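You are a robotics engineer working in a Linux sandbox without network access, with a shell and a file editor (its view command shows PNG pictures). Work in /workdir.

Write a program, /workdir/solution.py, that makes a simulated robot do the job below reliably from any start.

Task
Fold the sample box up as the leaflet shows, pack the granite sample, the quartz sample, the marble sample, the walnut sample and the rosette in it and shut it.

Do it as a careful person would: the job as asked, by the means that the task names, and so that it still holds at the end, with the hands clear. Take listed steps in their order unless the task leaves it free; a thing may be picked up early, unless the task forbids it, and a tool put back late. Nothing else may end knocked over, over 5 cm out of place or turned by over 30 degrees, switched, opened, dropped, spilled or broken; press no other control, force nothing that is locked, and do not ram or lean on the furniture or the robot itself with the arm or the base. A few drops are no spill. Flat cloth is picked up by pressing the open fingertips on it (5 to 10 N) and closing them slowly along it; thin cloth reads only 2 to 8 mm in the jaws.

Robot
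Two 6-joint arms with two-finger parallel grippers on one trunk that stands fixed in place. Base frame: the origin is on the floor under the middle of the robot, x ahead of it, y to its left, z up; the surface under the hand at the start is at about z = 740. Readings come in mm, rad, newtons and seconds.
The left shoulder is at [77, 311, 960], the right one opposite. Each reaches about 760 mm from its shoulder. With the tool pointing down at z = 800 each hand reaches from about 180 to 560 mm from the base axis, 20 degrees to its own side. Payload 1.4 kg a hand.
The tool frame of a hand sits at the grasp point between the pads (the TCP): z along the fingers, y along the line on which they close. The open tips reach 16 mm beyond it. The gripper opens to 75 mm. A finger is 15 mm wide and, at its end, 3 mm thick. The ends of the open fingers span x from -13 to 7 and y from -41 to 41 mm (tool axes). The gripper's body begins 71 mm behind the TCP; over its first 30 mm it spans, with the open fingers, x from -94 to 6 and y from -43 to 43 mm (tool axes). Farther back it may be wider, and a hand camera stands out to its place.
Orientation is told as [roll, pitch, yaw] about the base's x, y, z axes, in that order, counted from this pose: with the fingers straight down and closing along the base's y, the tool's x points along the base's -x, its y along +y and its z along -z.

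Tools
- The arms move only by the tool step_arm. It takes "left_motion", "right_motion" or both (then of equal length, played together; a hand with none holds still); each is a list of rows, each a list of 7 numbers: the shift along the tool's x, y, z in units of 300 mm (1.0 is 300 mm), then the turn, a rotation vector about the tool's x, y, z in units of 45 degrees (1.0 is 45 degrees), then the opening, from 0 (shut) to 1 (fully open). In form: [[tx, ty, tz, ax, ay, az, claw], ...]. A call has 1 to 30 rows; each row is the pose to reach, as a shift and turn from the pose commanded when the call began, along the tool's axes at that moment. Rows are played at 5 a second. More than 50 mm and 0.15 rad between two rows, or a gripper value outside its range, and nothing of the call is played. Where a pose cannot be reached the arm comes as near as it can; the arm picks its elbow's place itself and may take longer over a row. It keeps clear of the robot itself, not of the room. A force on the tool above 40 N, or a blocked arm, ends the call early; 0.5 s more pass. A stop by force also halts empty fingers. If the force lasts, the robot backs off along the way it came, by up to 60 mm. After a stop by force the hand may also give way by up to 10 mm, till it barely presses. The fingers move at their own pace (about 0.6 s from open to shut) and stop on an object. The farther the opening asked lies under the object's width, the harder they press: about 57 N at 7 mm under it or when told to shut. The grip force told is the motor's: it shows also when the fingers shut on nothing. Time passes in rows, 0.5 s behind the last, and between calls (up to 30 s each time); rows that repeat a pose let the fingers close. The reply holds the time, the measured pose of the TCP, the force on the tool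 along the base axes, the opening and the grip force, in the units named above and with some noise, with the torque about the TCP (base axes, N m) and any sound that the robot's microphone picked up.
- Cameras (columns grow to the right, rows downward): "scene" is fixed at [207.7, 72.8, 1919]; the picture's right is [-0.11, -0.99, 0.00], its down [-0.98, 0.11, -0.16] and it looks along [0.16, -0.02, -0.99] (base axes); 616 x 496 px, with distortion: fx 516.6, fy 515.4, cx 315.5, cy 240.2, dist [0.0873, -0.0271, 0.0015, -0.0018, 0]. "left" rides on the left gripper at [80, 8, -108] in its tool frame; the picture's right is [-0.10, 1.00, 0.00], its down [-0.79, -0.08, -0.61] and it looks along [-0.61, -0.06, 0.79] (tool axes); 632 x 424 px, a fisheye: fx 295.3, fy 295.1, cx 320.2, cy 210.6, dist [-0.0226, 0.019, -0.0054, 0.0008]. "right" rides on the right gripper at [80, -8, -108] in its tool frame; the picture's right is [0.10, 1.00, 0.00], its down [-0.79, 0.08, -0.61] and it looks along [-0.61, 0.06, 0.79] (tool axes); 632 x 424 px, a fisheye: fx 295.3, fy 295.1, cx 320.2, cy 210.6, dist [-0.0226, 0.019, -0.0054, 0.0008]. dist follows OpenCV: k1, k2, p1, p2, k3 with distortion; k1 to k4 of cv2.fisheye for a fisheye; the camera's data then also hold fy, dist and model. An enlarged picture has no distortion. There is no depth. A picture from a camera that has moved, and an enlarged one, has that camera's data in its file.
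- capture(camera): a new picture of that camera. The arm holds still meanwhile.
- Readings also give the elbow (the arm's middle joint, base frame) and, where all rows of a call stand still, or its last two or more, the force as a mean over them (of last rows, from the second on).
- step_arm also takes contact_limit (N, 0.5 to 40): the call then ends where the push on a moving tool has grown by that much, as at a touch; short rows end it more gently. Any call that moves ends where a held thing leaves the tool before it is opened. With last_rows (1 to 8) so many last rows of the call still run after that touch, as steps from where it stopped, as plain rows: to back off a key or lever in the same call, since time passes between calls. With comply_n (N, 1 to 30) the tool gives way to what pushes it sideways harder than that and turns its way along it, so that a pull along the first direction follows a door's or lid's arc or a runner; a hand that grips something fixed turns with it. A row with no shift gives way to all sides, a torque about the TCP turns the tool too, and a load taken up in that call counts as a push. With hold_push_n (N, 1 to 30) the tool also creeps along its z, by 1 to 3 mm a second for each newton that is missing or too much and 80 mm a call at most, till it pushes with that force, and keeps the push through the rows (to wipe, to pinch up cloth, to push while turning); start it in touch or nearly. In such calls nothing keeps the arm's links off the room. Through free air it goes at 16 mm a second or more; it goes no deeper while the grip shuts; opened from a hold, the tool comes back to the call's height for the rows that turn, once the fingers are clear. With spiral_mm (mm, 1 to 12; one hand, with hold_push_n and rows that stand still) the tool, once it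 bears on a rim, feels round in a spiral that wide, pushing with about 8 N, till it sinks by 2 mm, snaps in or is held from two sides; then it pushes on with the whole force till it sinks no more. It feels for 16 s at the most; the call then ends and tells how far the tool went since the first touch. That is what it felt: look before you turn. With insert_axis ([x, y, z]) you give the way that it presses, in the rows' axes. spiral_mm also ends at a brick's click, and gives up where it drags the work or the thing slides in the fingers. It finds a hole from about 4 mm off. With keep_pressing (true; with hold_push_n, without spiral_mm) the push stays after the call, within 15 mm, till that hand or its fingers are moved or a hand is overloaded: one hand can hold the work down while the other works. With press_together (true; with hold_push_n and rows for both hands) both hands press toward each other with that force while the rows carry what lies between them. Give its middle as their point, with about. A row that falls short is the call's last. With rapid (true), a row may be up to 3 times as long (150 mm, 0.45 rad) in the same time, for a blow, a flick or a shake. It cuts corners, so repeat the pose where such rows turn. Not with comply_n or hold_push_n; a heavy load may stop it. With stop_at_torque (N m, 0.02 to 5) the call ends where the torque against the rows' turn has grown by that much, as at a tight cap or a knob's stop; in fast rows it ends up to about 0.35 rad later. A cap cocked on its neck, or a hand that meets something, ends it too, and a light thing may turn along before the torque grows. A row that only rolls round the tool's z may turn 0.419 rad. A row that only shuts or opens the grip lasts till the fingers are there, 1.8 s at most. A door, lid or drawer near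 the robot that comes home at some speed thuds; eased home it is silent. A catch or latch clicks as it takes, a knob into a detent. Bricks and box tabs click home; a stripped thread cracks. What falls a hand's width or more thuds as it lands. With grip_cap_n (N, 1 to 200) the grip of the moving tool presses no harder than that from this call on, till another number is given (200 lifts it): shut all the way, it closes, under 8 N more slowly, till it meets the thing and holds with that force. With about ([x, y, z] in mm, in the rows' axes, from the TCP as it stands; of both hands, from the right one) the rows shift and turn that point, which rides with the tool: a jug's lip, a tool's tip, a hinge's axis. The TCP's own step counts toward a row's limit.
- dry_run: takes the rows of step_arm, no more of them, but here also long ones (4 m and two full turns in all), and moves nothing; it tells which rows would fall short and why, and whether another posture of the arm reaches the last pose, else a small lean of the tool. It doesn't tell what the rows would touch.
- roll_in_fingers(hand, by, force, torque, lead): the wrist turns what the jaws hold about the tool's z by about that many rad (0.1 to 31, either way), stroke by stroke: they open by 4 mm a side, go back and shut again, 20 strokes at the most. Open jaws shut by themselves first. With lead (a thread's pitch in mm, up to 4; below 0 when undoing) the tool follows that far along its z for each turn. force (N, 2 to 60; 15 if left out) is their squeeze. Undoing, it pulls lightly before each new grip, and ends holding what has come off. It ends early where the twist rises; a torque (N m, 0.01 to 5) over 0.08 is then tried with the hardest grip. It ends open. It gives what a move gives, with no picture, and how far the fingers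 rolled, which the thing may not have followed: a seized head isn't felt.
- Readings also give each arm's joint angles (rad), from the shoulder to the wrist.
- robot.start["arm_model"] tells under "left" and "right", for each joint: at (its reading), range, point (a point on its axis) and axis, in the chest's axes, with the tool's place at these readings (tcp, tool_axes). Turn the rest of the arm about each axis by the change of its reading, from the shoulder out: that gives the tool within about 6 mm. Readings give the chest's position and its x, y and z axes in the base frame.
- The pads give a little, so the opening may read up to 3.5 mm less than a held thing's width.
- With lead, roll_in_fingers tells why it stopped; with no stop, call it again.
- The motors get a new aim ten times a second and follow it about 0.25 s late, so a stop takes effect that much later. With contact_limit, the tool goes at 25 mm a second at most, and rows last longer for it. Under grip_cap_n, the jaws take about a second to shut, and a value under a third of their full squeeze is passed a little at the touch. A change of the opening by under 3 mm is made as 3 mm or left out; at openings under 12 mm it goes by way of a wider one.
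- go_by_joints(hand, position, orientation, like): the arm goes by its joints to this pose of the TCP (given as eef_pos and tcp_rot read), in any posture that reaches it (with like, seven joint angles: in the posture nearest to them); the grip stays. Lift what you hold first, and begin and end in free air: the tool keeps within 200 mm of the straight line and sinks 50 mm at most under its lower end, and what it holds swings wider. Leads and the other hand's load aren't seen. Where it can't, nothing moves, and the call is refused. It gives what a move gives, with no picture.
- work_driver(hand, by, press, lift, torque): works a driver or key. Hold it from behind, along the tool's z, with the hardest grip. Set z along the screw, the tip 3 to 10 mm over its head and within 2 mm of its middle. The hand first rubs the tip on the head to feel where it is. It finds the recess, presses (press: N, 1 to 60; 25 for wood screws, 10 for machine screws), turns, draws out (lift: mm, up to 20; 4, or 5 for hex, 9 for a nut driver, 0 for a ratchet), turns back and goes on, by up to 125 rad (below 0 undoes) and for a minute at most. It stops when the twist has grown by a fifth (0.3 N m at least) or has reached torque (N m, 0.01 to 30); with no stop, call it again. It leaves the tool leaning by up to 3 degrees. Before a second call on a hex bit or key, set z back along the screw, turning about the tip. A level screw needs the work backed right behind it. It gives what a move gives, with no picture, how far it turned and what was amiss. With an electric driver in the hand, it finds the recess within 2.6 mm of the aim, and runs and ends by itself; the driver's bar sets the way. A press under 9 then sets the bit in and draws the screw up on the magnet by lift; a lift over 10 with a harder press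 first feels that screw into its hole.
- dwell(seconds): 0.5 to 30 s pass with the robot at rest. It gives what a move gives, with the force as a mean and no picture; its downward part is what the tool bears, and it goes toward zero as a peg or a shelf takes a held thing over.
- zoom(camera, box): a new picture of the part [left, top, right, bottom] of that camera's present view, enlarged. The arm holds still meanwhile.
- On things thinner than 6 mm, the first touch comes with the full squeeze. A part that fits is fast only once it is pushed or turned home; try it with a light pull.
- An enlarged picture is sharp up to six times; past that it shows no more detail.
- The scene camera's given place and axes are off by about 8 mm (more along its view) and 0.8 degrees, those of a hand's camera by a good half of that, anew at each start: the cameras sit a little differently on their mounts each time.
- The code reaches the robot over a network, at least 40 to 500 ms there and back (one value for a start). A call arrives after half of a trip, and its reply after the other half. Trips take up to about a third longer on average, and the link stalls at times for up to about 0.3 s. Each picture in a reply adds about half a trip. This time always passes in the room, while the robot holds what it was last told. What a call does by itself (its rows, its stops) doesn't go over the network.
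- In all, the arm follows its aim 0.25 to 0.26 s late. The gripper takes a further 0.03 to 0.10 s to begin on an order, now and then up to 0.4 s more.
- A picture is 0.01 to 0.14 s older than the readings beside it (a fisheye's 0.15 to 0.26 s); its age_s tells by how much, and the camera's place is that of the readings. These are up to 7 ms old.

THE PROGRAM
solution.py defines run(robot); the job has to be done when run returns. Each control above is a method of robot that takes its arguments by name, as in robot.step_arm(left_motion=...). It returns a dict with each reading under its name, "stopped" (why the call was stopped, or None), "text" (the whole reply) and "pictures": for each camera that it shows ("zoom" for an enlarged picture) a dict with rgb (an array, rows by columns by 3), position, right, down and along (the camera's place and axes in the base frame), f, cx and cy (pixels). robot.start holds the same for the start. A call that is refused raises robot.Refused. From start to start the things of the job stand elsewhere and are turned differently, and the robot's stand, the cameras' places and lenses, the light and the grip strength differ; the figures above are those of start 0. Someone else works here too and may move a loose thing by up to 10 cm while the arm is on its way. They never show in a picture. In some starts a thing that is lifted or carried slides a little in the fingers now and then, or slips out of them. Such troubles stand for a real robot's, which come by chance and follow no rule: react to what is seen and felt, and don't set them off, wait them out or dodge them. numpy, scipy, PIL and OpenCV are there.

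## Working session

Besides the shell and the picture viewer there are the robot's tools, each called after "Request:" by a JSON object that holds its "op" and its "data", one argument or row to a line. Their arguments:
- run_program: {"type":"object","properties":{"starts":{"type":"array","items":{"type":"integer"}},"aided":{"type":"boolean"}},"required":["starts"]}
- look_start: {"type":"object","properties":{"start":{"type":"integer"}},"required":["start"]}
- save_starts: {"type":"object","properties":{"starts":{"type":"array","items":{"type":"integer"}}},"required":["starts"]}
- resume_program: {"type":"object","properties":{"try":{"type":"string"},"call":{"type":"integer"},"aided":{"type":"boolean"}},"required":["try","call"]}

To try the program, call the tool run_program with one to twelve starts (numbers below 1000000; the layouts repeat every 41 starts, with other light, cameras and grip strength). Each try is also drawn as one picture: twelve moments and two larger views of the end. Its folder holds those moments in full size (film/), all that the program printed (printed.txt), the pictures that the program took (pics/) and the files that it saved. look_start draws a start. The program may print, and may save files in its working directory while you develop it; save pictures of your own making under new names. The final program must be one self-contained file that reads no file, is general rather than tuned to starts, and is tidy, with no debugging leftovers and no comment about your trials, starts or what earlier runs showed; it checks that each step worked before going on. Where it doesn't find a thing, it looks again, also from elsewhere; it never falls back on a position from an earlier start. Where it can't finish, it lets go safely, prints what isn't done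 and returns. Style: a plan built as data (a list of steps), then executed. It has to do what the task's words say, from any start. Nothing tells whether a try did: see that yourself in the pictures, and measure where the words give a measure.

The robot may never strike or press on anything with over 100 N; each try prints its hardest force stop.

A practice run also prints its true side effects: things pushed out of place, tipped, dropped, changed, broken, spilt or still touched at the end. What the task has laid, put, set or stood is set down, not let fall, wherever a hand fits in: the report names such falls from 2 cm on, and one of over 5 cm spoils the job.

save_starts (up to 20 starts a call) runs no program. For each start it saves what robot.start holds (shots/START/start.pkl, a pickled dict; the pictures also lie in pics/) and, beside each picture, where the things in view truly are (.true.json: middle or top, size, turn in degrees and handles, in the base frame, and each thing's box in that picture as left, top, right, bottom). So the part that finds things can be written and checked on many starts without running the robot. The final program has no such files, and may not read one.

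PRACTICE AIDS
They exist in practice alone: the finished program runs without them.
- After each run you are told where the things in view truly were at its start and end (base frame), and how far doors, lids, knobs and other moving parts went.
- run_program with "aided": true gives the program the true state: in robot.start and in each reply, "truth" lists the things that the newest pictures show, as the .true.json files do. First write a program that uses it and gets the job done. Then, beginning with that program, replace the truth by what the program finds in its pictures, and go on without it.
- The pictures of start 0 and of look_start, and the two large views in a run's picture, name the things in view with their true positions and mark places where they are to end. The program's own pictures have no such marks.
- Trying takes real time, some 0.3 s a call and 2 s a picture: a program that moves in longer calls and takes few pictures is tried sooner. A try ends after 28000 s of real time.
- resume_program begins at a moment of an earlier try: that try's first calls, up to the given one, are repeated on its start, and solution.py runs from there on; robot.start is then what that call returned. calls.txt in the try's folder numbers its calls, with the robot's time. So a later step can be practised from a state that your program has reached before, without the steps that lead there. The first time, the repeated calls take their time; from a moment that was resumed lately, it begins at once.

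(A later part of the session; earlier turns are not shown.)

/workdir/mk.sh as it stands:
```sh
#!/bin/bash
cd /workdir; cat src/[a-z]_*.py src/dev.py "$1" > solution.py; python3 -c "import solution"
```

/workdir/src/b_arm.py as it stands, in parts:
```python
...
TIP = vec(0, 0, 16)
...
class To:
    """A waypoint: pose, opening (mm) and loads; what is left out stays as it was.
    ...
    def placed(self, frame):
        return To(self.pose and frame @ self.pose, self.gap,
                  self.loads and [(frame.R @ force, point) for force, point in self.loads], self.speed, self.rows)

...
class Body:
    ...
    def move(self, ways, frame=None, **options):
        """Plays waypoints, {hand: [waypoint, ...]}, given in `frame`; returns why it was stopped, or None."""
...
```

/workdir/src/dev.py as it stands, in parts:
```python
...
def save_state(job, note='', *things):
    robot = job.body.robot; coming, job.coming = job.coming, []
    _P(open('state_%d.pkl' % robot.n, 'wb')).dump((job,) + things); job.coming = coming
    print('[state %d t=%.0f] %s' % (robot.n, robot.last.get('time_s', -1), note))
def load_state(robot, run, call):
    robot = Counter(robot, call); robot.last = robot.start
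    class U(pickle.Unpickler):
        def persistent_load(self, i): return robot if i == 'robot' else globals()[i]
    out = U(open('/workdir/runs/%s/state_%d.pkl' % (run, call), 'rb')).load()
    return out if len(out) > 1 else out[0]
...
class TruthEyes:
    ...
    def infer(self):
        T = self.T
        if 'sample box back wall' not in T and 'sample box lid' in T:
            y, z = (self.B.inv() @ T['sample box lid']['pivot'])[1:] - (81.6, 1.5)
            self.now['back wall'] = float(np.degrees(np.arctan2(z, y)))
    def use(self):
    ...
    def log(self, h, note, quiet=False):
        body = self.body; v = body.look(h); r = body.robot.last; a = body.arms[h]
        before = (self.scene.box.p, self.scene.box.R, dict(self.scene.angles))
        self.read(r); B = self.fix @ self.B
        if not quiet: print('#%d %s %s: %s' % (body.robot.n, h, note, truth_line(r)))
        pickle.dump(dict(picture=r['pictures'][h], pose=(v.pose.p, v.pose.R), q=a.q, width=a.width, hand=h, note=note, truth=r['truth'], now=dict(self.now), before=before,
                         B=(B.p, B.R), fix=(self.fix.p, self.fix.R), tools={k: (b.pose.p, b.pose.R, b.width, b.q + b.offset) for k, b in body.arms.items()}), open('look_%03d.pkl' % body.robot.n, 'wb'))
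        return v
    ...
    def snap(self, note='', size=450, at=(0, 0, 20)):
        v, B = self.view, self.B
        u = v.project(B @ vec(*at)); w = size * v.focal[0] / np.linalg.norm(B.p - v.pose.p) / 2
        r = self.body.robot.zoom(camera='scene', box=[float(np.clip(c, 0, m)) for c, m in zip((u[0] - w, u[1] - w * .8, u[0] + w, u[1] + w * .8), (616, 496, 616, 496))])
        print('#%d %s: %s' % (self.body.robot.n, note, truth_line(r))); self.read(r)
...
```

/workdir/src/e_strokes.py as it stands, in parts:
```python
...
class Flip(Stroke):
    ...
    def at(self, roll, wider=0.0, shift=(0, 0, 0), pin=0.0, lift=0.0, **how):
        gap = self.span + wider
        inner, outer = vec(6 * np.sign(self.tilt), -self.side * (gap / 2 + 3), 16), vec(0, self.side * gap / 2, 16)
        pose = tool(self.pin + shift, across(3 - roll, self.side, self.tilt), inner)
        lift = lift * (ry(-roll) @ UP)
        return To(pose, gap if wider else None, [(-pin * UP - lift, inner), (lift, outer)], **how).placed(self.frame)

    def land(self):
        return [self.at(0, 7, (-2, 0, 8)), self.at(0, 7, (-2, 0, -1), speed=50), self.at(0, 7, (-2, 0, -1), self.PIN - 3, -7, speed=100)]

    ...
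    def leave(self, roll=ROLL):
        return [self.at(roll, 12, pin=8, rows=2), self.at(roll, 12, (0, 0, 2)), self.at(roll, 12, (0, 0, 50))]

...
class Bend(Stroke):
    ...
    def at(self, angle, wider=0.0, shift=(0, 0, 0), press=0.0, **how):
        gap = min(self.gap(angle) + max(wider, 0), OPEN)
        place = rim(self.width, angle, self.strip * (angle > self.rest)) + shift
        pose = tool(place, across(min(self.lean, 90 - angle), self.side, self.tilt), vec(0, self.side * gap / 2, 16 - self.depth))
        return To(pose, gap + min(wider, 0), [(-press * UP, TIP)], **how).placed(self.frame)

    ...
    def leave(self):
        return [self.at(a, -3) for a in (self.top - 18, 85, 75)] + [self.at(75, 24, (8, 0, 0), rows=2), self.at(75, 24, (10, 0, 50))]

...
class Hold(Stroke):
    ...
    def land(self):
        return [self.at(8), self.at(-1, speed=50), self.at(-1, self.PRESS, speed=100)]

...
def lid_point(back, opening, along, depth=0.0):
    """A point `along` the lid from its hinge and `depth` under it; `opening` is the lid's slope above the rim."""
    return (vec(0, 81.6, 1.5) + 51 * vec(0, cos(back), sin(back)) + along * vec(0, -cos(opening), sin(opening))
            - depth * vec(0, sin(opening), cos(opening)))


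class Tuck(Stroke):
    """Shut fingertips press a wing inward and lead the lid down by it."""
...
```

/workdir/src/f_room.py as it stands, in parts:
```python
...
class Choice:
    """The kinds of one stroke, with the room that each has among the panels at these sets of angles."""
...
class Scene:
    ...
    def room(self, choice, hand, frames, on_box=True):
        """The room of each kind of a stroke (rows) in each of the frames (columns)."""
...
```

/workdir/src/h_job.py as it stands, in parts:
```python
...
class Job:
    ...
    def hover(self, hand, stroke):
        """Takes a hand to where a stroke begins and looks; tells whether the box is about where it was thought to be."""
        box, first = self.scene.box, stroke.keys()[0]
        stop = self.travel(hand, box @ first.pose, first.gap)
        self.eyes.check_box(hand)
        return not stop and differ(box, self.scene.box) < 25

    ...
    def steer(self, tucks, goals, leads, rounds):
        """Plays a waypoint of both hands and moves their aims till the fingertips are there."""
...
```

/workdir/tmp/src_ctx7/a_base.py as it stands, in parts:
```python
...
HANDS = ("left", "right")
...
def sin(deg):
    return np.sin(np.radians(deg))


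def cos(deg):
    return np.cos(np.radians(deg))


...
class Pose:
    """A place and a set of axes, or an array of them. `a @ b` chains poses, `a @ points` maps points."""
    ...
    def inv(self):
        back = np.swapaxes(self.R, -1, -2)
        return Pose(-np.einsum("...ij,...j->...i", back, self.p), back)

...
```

```bash
cd /workdir; cat > exp/e40.py <<'EOF'
def run(robot):
    job = load_state(robot, '073_start39', 547)
    sc = job.scene
    Tuck.DEPTH = 6.0
    T = {'right': Tuck('right', sc.angles, 90, 48, -12), 'left': Tuck('left', sc.angles, -90, 48, -12)}
    for h, t in T.items():
        print(h, sc.room(Choice([t], sc.angles), h, sc.box[None]))
        job.hover(h, t)
    leads = {h: np.zeros(3) for h in T}
    def N(text):
        job.eyes.snap(text, 350, (0, 90, 80))
        b = sc.box; a = job.eyes.now; job.eyes.infer(); op = 180 - a['back wall'] - a['lid']
        H = lid_point(a['back wall'], op, 0); M = np.array([(1, 0, 0), (0, -cos(op), sin(op)), (0, -sin(op), -cos(op))])
        print('      x,s,n', *[(h[0], M @ (b.inv() @ (job.arms[h].pose @ T[h].point) - H)) for h in HANDS])
    def go(ways):
        job.body.move({h: [w.placed(Pose(leads[h])) for w in ways(t)] + [To(rows=2)] for h, t in T.items()}, sc.box)
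    go(lambda t: t.land()[:1])
    job.steer(T, {h: t.at(*t.start, 90, 9, speed=60) for h, t in T.items()}, leads, 4); N('beside')
    for push in (1, 3, 5.5, 8):
        go(lambda t: [t.at(*t.start, push=push, speed=20)]); N('push %s' % push)
    for b, a in Tuck.WAY:
        goals = {h: t.at(b, a, push=8, pull=np.interp(b, (45, 90), (0, 1.2)), speed=40) for h, t in T.items()}
        job.body.move({h: [goals[h].placed(Pose(leads[h])), To(rows=2)] for h in T}, sc.box); N(str((b, a)))
        for h in T:
            leads[h] += (goals[h].pose @ TIP - sc.box.inv() @ (job.arms[h].pose @ TIP)) * (0, 0.7, 0.7)
        print('      leads', leads)
    save_state(job, 'lowered', T)
    go(lambda t: t.leave()); N('left')
    job.eyes.log('left', 'after'); job.eyes.log('right', 'after'); job.eyes.use()
    save_state(job, 'end')
EOF
./mk.sh exp/e40.py; cat > pr.sh <<'EOF'
#!/bin/bash
sed 's/array//g; s/[LR]S=.. *//g; s/[LR][BF]E=.. *//g; s/WT=.. *//; s/IW=.. *//; s/FW=.. *//' /workdir/runs/$1_*/printed.txt | cut -c1-${2:-170}
EOF
chmod +x pr.sh
```

```text
(no output)
```

Request:
{"op": "resume_program", "data": {
  "try": "073_start39",
  "call": 547,
  "aided": true
}}

```text
start 39: the program ran to its end; ended at 1248 s after 37 calls; force stops 0; side effects: none; picture: runs/076_start39/film.png
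truly, at the start (base frame, mm): sample box middle [420.0, -113.0, 741.0], turned -165.0 degrees; granite sample middle [377.0, 186.0, 750.0], turned 70.0 degrees; sample box inside top [420.0, -114.0, 743.0], turned -165.0 degrees; quartz sample middle [477.0, 130.0, 750.0], turned -102.0 degrees; marble sample middle [259.0, 308.0, 750.0], turned 135.0 degrees; walnut sample middle [607.0, 226.0, 749.0], turned -94.0 degrees; rosette middle [506.0, 245.0, 750.0], turned -142.0 degrees; sample box right front ear middle [275.0, -39.0, 741.0], turned to -0.0 degrees (shut 90.0, open 0.0); sample box inner wall middle [378.0, 47.0, 741.0], turned to -0.0 degrees (shut 90.0, open 0.0); sample box right side middle [301.0, -143.0, 741.0], turned to 0.0 degrees (shut 90.0, open 0.0); sample box front wall middle [393.0, -9.0, 741.0], turned to -0.0 degrees (shut 90.0, open 0.0); sample box wall top middle [386.0, 19.0, 741.0], turned to -0.0 degrees (shut 90.0, open 0.0); sample box left front ear middle [511.0, 22.0, 741.0], turned to -0.0 degrees (shut 90.0, open 0.0); sample box right back ear middle [328.0, -246.0, 741.0], turned to 0.0 degrees (shut 90.0, open 0.0); sample box back wall middle [447.0, -216.0, 741.0], turned to -0.0 degrees (shut 90.0, open 0.0); sample box left side middle [538.0, -82.0, 741.0], turned to 0.0 degrees (shut 90.0, open 0.0)
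truly, at the end (base frame, mm): sample box middle [365.0, -30.0, 741.0], turned -96.0 degrees; granite sample middle [405.0, 22.0, 753.0], turned -7.0 degrees; sample box inside top [366.0, -31.0, 743.0], turned -96.0 degrees; quartz sample middle [398.0, -38.0, 753.0], turned -97.0 degrees; marble sample middle [390.0, -93.0, 753.0], turned -7.0 degrees; walnut sample middle [343.0, 16.0, 752.0], turned -97.0 degrees; rosette middle [331.0, -69.0, 753.0], turned -97.0 degrees; sample box right side middle [354.0, -127.0, 767.0], turned to 88.8 degrees (shut 90.0, open 0.0); sample box left side middle [375.0, 66.0, 767.0], turned to 88.8 degrees (shut 90.0, open 0.0); sample box right back ear middle [439.0, -108.0, 768.0], turned to 82.7 degrees (shut 90.0, open 0.0); sample box left back ear middle [453.0, 29.0, 768.0], turned to 82.8 degrees (shut 90.0, open 0.0); sample box right lid wing middle [542.0, -149.0, 819.0], turned to 70.0 degrees (shut 90.0, open 0.0); sample box left lid wing middle [563.0, 47.0, 819.0], turned to 70.8 degrees (shut 90.0, open 0.0); sample box right front ear middle [279.0, -89.0, 768.0], turned to 89.6 degrees (shut 90.0, open 0.0); sample box back wall middle [468.0, -42.0, 754.0], turned to 29.4 degrees (shut 90.0, open 0.0); sample box wall top middle [287.0, -22.0, 793.0], turned to 81.3 degrees (shut 90.0, open 0.0)
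truly, parts that move: sample box right front ear turns from 90 (shut) to 0 (open) degrees: -0 at the start, -0 to 89.6 on the way, 89.6 at the end; sample box inner wall turns from 90 (shut) to 0 (open) degrees: -0 at the start, -0 to 97.8 on the way, 97.8 at the end; sample box right side turns from 90 (shut) to 0 (open) degrees: 0 at the start, 0 to 88.8 on the way, 88.8 at the end; sample box front wall turns from 90 (shut) to 0 (open) degrees: -0 at the start, -0 to 89.5 on the way, 89.5 at the end; sample box wall top turns from 90 (shut) to 0 (open) degrees: -0 at the start, -0 to 81.3 on the way, 81.3 at the end; sample box left front ear turns from 90 (shut) to 0 (open) degrees: -0 at the start, -0 to -0 on the way, -0 at the end; sample box right back ear turns from 90 (shut) to 0 (open) degrees: 0 at the start, 0 to 85.6 on the way, 82.7 at the end; sample box back wall turns from 90 (shut) to 0 (open) degrees: -0 at the start, -0 to 45.5 on the way, 29.4 at the end

      x,s,n ('l', array([-52.2,  30.6,  78.9])) ('r', array([54.9, 37.6, 82.1]))
      leads {'right': array([-14.2,  12.1,   3.2]), 'left': array([13. , 14.4,  5.7])}
#568 (62, 88): box [365, -30, 741] y264 t0 LBE=83 RBE=83 LW=71 RW=70 BW=29 LS=89 RS=89 LID=-3 FLAP=70
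      x,s,n ('l', array([-53.8,  10. ,  85.5])) ('r', array([55.7, 10.6, 88. ]))
      leads {'right': array([-14.2,  14.1,  -2.7]), 'left': array([13. , 16.2,  1.4])}
#570 (72, 70): box [365, -30, 741] y264 t0 LBE=83 RBE=83 LS=89 RS=89 BW=29 RW=70 LW=71 LID=-3 RFE=90
      x,s,n ('l', array([-52.8, -13.2,  92.8])) ('r', array([ 54.7, -13.7,  92.9]))
      leads {'right': array([-14.2,  15.4,  -5.1]), 'left': array([13. , 17.3, -1.1])}
#572 (82, 59): box [365, -30, 741] y264 t0 LBE=83 RBE=83 LS=89 RS=89 BW=29 RW=70 LW=71 RFE=90 WT=81
      x,s,n ('l', array([-53.6, -31.9,  94.8])) ('r', array([ 55.5, -31.2,  95.1]))
      leads {'right': array([-14.2,  15.9,  -5.9]), 'left': array([13. , 18.4, -1.5])}
#574 (88, 52): box [365, -30, 741] y264 t0 LBE=83 RBE=83 LS=89 RS=89 BW=29 RFE=90 WT=81 RW=70 LW=71
      x,s,n ('l', array([-54.3, -43.3,  95.2])) ('r', array([ 54.6, -40.9,  95.9]))
      leads {'right': array([-14.2,  15.4,  -6.8]), 'left': array([13. , 19.4, -1.3])}
#576 (90, 45): box [365, -30, 741] y264 t0 RBE=83 LBE=83 LS=89 RS=89 BW=29 RFE=90 WT=81 IW=98 FW=90
      x,s,n ('l', array([-54.3, -49.2,  94.2])) ('r', array([ 55.6, -50.1,  93.5]))
      leads {'right': array([-14.2,  15.5,  -6.7]), 'left': array([13. , 19.4, -2.1])}
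#578 (90, 36): box [365, -30, 741] y264 t0 LS=89 RS=89 LBE=83 RBE=83 BW=29 RFE=90 WT=81 IW=98 FW=90
      x,s,n ('l', array([-54.5, -56.2,  88.1])) ('r', array([ 55.3, -57.9,  88.9]))
      leads {'right': array([-14.2,  15.5,  -6.4]), 'left': array([13. , 18.4, -1.8])}
#580 (90, 27): box [365, -30, 741] y264 t0 LS=89 RS=89 RBE=83 LBE=83 RFE=90 BW=29 WT=81 IW=98 FW=90
      x,s,n ('l', array([-55.9, -63. ,  84. ])) ('r', array([ 55.9, -63.8,  83.8]))
      leads {'right': array([-14.2,  15.1,  -6.5]), 'left': array([13. , 17.7, -2.4])}
[state 580 t=-1] lowered
#582 left: box [365, -30, 741] y264 t0 RS=89 LS=89 RBE=83 LBE=83 RW=70 LW=71 RFE=90 BW=29 WT=81
      x,s,n ('l', array([-143.4,  -33. ,  124.4])) ('r', array([143.5, -35.8, 122.3]))
#583 left after: box [365, -30, 741] y264 t0 RS=89 LS=89 RBE=83 LBE=83 RW=70 LW=71 RFE=90 BW=29 WT=81
#584 right after: box [365, -30, 741] y264 t0 RS=89 LS=89 RBE=83 LBE=83 RW=70 LW=71 RFE=90 BW=29 WT=81
[state 584 t=-1] end
```

```bash
cd /workdir && ./pr.sh 076 | head -24
```

```text
right [[-72.7]]
left [[-78.5]]
    ('l', ([11. ,  9.7, 16.3]), ([0., 0., 0.])) ('r', ([-13.4,   9.5,  18.5]), ([0., 0., 0.]))
    ('l', ([3.3, 0.4, 4.3]), ([ 9.9,  6.8, 11.4])) ('r', ([-1.6,  2.2,  4.9]), ([-12.1,   6.7,  13. ]))
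    ('l', ([0.2, 0.7, 2.8]), ([12.8,  7.1, 14.5])) ('r', ([-0.7,  1. ,  2.4]), ([-13.6,   8.2,  16.4]))
#556 beside: box [364, -29, 741] y264 t0 LW=72 RW=69 LID=-2 BW=44 FLAP=70 
      x,s,n ('l', ([-103.5,   53.4,    4.7])) ('r', ([104. ,  53.4,   5.3]))
#558 push 1: box [364, -29, 741] y264 t0 RW=80 LW=81 LID=-2 BW=45 FLAP=70 
      x,s,n ('l', ([-96.2,  57.5,   2.1])) ('r', ([94.9, 58.2,  2.3]))
#560 push 3: box [364, -29, 741] y264 t0 RW=80 LW=81 LID=-2 BW=45 FLAP=70 
      x,s,n ('l', ([-95.3,  57.8,   2.1])) ('r', ([94., 58.,  2.]))
#562 push 5.5: box [364, -29, 741] y264 t0 RW=86 LW=81 LID=-2 BW=46 FLAP=70 
      x,s,n ('l', ([-94.1,  57.6,   2.1])) ('r', ([92.3, 58.3,  2.3]))
#564 push 8: box [364, -29, 741] y264 t0 RW=96 LW=88 LID=-2 BW=46 FLAP=70 
      x,s,n ('l', ([-92.2,  57.9,   2.2])) ('r', ([90.4, 58.5,  3.3]))
#566 (52, 110): box [365, -30, 741] y264 t0 RW=70 LW=71 LID=-3 BW=29 FLAP=70 
      x,s,n ('l', ([-52.2,  30.6,  78.9])) ('r', ([54.9, 37.6, 82.1]))
      leads {'right': ([-14.2,  12.1,   3.2]), 'left': ([13. , 14.4,  5.7])}
#568 (62, 88): box [365, -30, 741] y264 t0 LW=71 RW=70 BW=29 LID=-3 FLAP=70
      x,s,n ('l', ([-53.8,  10. ,  85.5])) ('r', ([55.7, 10.6, 88. ]))
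      leads {'right': ([-14.2,  14.1,  -2.7]), 'left': ([13. , 16.2,  1.4])}
#570 (72, 70): box [365, -30, 741] y264 t0 BW=29 RW=70 LW=71 LID=-3 
      x,s,n ('l', ([-52.8, -13.2,  92.8])) ('r', ([ 54.7, -13.7,  92.9]))
      leads {'right': ([-14.2,  15.4,  -5.1]), 'left': ([13. , 17.3, -1.1])}
```

```bash
cd /workdir && wc -l src/*.py dev.py 2>/dev/null; ls exp | tail -20; cat mk.sh
```

```text
  198 src/a_base.py
  173 src/b_arm.py
  103 src/c_box.py
  119 src/d_view.py
  147 src/dev.py
  565 src/e_strokes.py
  252 src/f_room.py
    5 src/g_eyes.py
  349 src/h_job.py
 1911 total
e28.py
e29.py
e3.py
e30.py
e31.py
e32.py
e33.py
e34.py
e35.py
e36.py
e37.py
e38.py
e39.py
e4.py
e40.py
e5.py
e6.py
e7.py
e8.py
e9.py
#!/bin/bash
cd /workdir; cat src/[a-z]_*.py src/dev.py "$1" > solution.py; python3 -c "import solution"
```

```bash
cd /workdir && cat src/c_box.py && cat src/b_arm.py
```

```text
# ----------------------------------------------------------------- the box
# Box frame: origin on the table under the middle of the floor, y toward the lid, z up.

CARD = 3.0
HALF_OUTLINE = [
    (36.5, -188.6), (37.7, -191.5), (68.9, -191.5), (70.7, -188.6), (90.7, -188.6), (94.2, -133.8), (97.6, -133.6),
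    (97.4, -79.3), (100.2, -79.3), (100.2, -138), (135.8, -138), (145.8, -118), (146, -79.2), (147.8, -79.2),
    (147.8, 79.2), (146, 79.2), (145.8, 118), (135.8, 138), (100.2, 138), (100.2, 79.2), (97.2, 79.2), (97, 134),
    (93, 134), (92.9, 140), (100.8, 141.7), (110.7, 148.4), (119, 157.9), (127.9, 171.5), (135.3, 187.5),
    (135.3, 263.7), (93.2, 279.7), (93, 287), (87.7, 287), (75.7, 330)]


def mirrored(half):
    return np.array(half + [(-x, y) for x, y in half[::-1]], float)


OUTLINE = mirrored(HALF_OUTLINE)
SLOTS = [np.array([(s * 34.7, -77.4), (s * 34.7, -72.5), (s * 71.9, -72.5), (s * 71.9, -77.4)])[::s] for s in (1, -1)]


def edge_points(polygons, step=5.0, shortest=8.0):
    """Points along the sides of anticlockwise polygons, with their outward normals."""
    points, normals = [], []
    for polygon in polygons:
        for a, b in zip(polygon, np.roll(polygon, -1, 0)):
            length = np.linalg.norm(b - a)
            if length >= shortest:
                n = max(1, int((length - 4) / step))
                d = (b - a) / length
                points.append(a + np.outer(2 + (np.arange(n) + 0.5) / n * (length - 4), d))
                normals.append(np.tile([d[1], -d[0]], (n, 1)))
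    return np.concatenate(points), np.concatenate(normals)


class Panel:
    """A panel as it lies in the flat blank: its parent, a point of its crease, the way out from there, its corners."""

    def __init__(self, parent, crease, out, corners, spread=45.0, width=None):
        self.parent, self.crease, self.out = parent, vec(*crease, CARD / 2), vec(*out, 0)
        self.axis = np.cross(self.out, UP)
        corners = np.array(corners, float)
        area = (corners[:, 0] * np.roll(corners[:, 1], -1) - corners[:, 1] * np.roll(corners[:, 0], -1)).sum()
        self.corners = corners if area > 0 else corners[::-1]
        self.width = np.median(np.sort((self.corners - crease) @ out)[-2:]) if width is None else width
        self.grips = (-spread, 0, spread)
        low, high = corners.min(0) + 8, corners.max(0) - 4
        inside = [p for p in np.mgrid[low[0]:high[0]:16, low[1]:high[1]:16].reshape(2, -1).T
                  if cv2.pointPolygonTest(np.float32(corners), tuple(p), False) > 0]
        flat = np.array([*self.corners, *edge_points([self.corners], 12)[0], *inside])
        self.points = np.c_[flat, np.full(len(flat), CARD / 2)]

    def frame(self, along=0.0):
        """On the table under the crease: x outward, y along the crease."""
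        return Pose(self.crease * (1, 1, 0) - along * self.axis, np.c_[self.out, -self.axis, UP])


PANELS = {
    "floor": Panel(None, (0, 0), (0, 1), mirrored([(96.5, -81.6), (96.5, 81.6)])),
    "front wall": Panel("floor", (0, -81.6), (0, -1), mirrored([(97.5, -132.6), (97.5, -81.6)])),
    "wall top": Panel("front wall", (0, -132.6), (0, -1), mirrored([(93.8, -139.5), (94.2, -132.6)])),
    "inner wall": Panel("wall top", (0, -139.5), (0, -1), mirrored(HALF_OUTLINE[:5] + [(93.8, -139.5)]), 15, 49.1),
    "back wall": Panel("floor", (0, 81.6), (0, 1), mirrored([(97.1, 81.6), (97.1, 132.6)])),
    "lid": Panel("back wall", (0, 132.6), (0, 1), mirrored([(93, 132.6), (93, 285.7)])),
    "lid flap": Panel("lid", (0, 285.7), (0, 1), mirrored([(88, 285.7), (75.7, 330)]), 30)}
SIDES = {"right": 1, "left": -1}
for side, s in SIDES.items():
    PANELS[side + " side"] = Panel("floor", (s * 96.5, 0), (s, 0), [(s * x, y) for x, y in (
        (96.5, -78), (147.8, -78), (147.8, 78), (96.5, 78))])
    for end, e in (("front", -1), ("back", 1)):
        PANELS[f"{side} {end} ear"] = Panel(side + " side", (s * 123, e * 78), (0, e), [(s * x, e * y) for x, y in (
            (100.2, 78), (100.2, 138), (135.8, 138), (145.8, 118), (146, 78))])
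    PANELS[side + " lid wing"] = Panel("lid", (s * 92.4, 225), (s, 0), [(s * x, y) for x, y in (
        [(92.4, 140)] + HALF_OUTLINE[24:30] + [(92.4, 280)])], 20)


def fold(angles):
    """Where each panel's flat coordinates get to with the creases at these angles (numbers or arrays)."""
    poses = {}
    for name, panel in PANELS.items():
        R = about(panel.axis, angles.get(name, 0.0))
        turn = Pose(panel.crease - R @ panel.crease, R)
        poses[name] = poses[panel.parent] @ turn if panel.parent else turn
    return poses


def card_points(angles, without=()):
    poses = fold(angles)
    return np.concatenate([poses[name] @ panel.points for name, panel in PANELS.items() if name not in without])


# Each sample's length, width and height, and its place in the box: x, y and the axis along which the fingers close.
SAMPLES = {"granite sample": (50, 50, 20), "quartz sample": (50, 50, 20), "marble sample": (50, 50, 20),
           "walnut sample": (70, 45, 19), "rosette": (56, 56, 20)}
PLACES = {"granite sample": (-56, 34, "y"), "quartz sample": (0, 34, "y"), "marble sample": (56, 34, "y"),
          "walnut sample": (-40, -29, "y"), "rosette": (42, -29, "x")}


def sample_points(name):
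    """Points round the top of a sample, in its own frame."""
    length, width, height = SAMPLES[name]
    return np.array([(x * length / 2, y * width / 2, height) for x, y in product(np.linspace(-1, 1, 5), repeat=2)])


# ------------------------------------------------------------------ motion

FRICTION_LAG = vec(0.17, 0.36, 0.23, 0.17, 0.23, 0.17)    # degrees that a joint trails its aim
GIVE = np.degrees(1 / vec(80, 80, 80, 10, 10, 10))        # degrees per N m that a joint yields
SAG = vec(0, 0.035, 0.04, 0.35, 0.1, 0)                   # the same for what the readings don't show
LONGEST_LAG, LAG_PER_NEWTON = 42.0, 4.0                   # mm; an arm that trails its aim by more counts as blocked,
WIDEST_LAG = 8.4                                          # and so does one whose big joints trail by more degrees
OPEN = 75.0
TIP = vec(0, 0, 16)
NO_PUSH = np.zeros(6)


def camera_pose(picture):
    R = np.c_[picture["right"], picture["down"], picture["along"]]
    return Pose(picture["position"], Rotation.from_matrix(R).as_matrix())


class Arm:
    """One arm. Poses are true ones: the readings corrected by the calibration."""

    def __init__(self, name, start):
        self.name = name
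        self.offset = np.zeros(6)
        self.read(start)
        self.mount_told = self.told.inv() @ camera_pose(start["pictures"][name])
        self.mount = self.mount_told
        self.gap, self.in_doubt = OPEN, False
        self.aim_at_reading()

    def read(self, reply):
        n = self.name
        self.told = Pose(reply[n + "_eef_pos"], Rotation.from_euler("xyz", reply[n + "_tcp_rot"]).as_matrix() @ TOOL_DOWN)
        self.q = joints_for(n, self.told)
        self.width, self.grip = reply[n + "_gripper_width"], reply[n + "_grip_force"]
        self.force = np.array(reply[n + "_wrist_force"])

    def aim_at_reading(self):
        self.aim, self.q_goal, self.lead, self.push = self.told, self.q, np.zeros(6), NO_PUSH

    def recover_aim(self):
        """At rest in free air: where the arm is well off its goal after a stop, so is the commanded pose."""
        off = tool_at(self.name, self.q_goal).inv() @ self.told
        if norm(off.p) > 3.5 or norm(log_rot(off.R)) > 0.025:
            self.aim = self.aim @ off
        self.in_doubt = False

    def bend(self, q):
        return self.offset + SAG * weight_torques(self.name, q)

    def pose_at(self, q):
        return tool_at(self.name, q + self.bend(q))

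    @property
    def pose(self):
        return self.pose_at(self.q)

    @property
    def goal(self):
        return self.pose_at(self.q_goal)

    def solve(self, goal):
        """The joint readings at which the tool truly has this pose."""
        q = joints_for(self.name, goal)
        return q - self.bend(q)

    def next_aim(self, goal, push):
        """The pose to command so that the tool gets to `goal` and exerts the wrench `push`."""
        q = self.solve(goal)
        self.lead = np.clip(self.lead + 3 * (q - self.q_goal), -FRICTION_LAG, FRICTION_LAG)
        self.q_goal, self.push = q, push
        give = GIVE * joint_torques(self.name, q, push)
        excess = norm(tool_at(self.name, q + give).p - tool_at(self.name, q).p) - LAG_PER_NEWTON * norm(push[:3])
        q = q + self.lead + give / max(1, excess / LONGEST_LAG, np.abs(give[:3]).max() / WIDEST_LAG)
        return tool_at(self.name, np.clip(q, LOWEST + 0.2, HIGHEST - 0.2))


class To:
    """A waypoint: pose, opening (mm) and loads; what is left out stays as it was.

    A load is a force (N) that the tool is to exert and the point of the tool where it does so."""

    def __init__(self, pose=None, gap=None, loads=None, speed=150.0, rows=1):
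        self.pose, self.gap, self.loads, self.speed, self.rows = pose, gap, loads, speed, rows

    def placed(self, frame):
        return To(self.pose and frame @ self.pose, self.gap,
                  self.loads and [(frame.R @ force, point) for force, point in self.loads], self.speed, self.rows)

    def wrench(self, pose):
        return sum((np.r_[force, np.cross(pose.R @ point, force)] for force, point in self.loads), NO_PUSH)


class Body:
    """Both arms and the cameras."""

    def __init__(self, robot):
        self.robot = robot
        self.arms = {h: Arm(h, robot.start) for h in HANDS}
        self.heard = ""

    def take(self, reply):
        self.heard += str(reply.get("heard") or "")
        for arm in self.arms.values():
            arm.read(reply)
        return reply

    def wait(self, seconds):
        self.take(self.robot.dwell(seconds=seconds))

    @staticmethod
    def rows_of(arm, way):
        pose, gap, push, rows = arm.goal, arm.gap, arm.push, []
        for to in way:
            end = to.pose or pose
            end_gap = gap if to.gap is None else float(np.clip(to.gap, 0, OPEN))
            end_push = push if to.loads is None else to.wrench(end)
            travel = max(norm(end.p - pose.p), norm((end_push - push)[:3]) * 2.5)
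            turn = norm(log_rot(end.R @ pose.R.T))
            n = int(np.ceil(max(to.rows, travel / (to.speed / 5), turn / (to.speed / 1500)) - 1e-6))
            for t in np.arange(1, n + 1) / n:
                rows.append((pose.towards(end, t), gap + t * (end_gap - gap), push + t * (end_push - push)))
            pose, gap, push = end, end_gap, end_push
        return rows

    def move(self, ways, frame=None, **options):
        """Plays waypoints, {hand: [waypoint, ...]}, given in `frame`; returns why it was stopped, or None."""
        rows = {h: self.rows_of(self.arms[h], [to.placed(frame) if frame else to for to in way]) for h, way in ways.items()}
        longest = vec(47, 0.14) * (3 if options.get("rapid") else 1)
        aims = [{h: (self.arms[h].aim, self.arms[h].gap) for h in rows}]
        for i in range(max(len(r) for r in rows.values())):
            last, new = aims[-1], {}
            for h, r in rows.items():
                pose, gap, push = r[min(i, len(r) - 1)]
                new[h] = (self.arms[h].next_aim(pose, push), gap)
            steps = [last[h][0].inv() @ new[h][0] for h in rows]
            n = int(max((vec(norm(d.p), norm(log_rot(d.R))) / longest).max() for d in steps)) + 1
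            aims += [{h: (last[h][0].towards(new[h][0], k / n), new[h][1]) for h in rows} for k in range(1, n + 1)]
        for first in range(1, len(aims), 30):
            motion = {}
            for h in rows:
                arm = self.arms[h]
                origin, motion[h + "_motion"] = arm.aim.inv(), []
                for arm.aim, arm.gap in (row[h] for row in aims[first:first + 30]):
                    d = origin @ arm.aim
                    motion[h + "_motion"].append([*(d.p / 300), *(log_rot(d.R) / (np.pi / 4)), arm.gap / OPEN])
            reply = self.take(self.robot.step_arm(**motion, **options))
            for h in rows:
                self.arms[h].in_doubt |= any("out of reach" in key for key in reply)
            if reply["stopped"]:
                for arm in self.arms.values():
                    arm.in_doubt = True
                    arm.aim_at_reading()
                return reply["stopped"]
        return None

    def swing(self, hand, stops, gap=None):
        """Waypoints that take the arm by its joints through the joint angles `stops`."""
        arm, way = self.arms[hand], []
        q = arm.q_goal
        for end in np.clip(stops, LOWEST + 1, HIGHEST - 1):
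            poses = tool_at(hand, q + np.outer(np.linspace(0, 1, 9), end - q))
            turn = sum(norm(log_rot(b @ a.T)) for a, b in zip(poses.R, poses.R[1:]))
            n = int(np.ceil(max(norm(np.diff(poses.p, axis=0)).sum() / 70, turn / 0.26)))
            way += [To(arm.pose_at(q + (end - q) * k / n), gap, [], speed=1000) for k in range(1, n + 1)]
            q = end
        return way

    def look(self, hand):
        """A picture of a hand's camera, placed by the calibration."""
        arm = self.arms[hand]
        return View(self.robot.capture(camera=hand)["pictures"][hand], arm.pose @ arm.mount)
```

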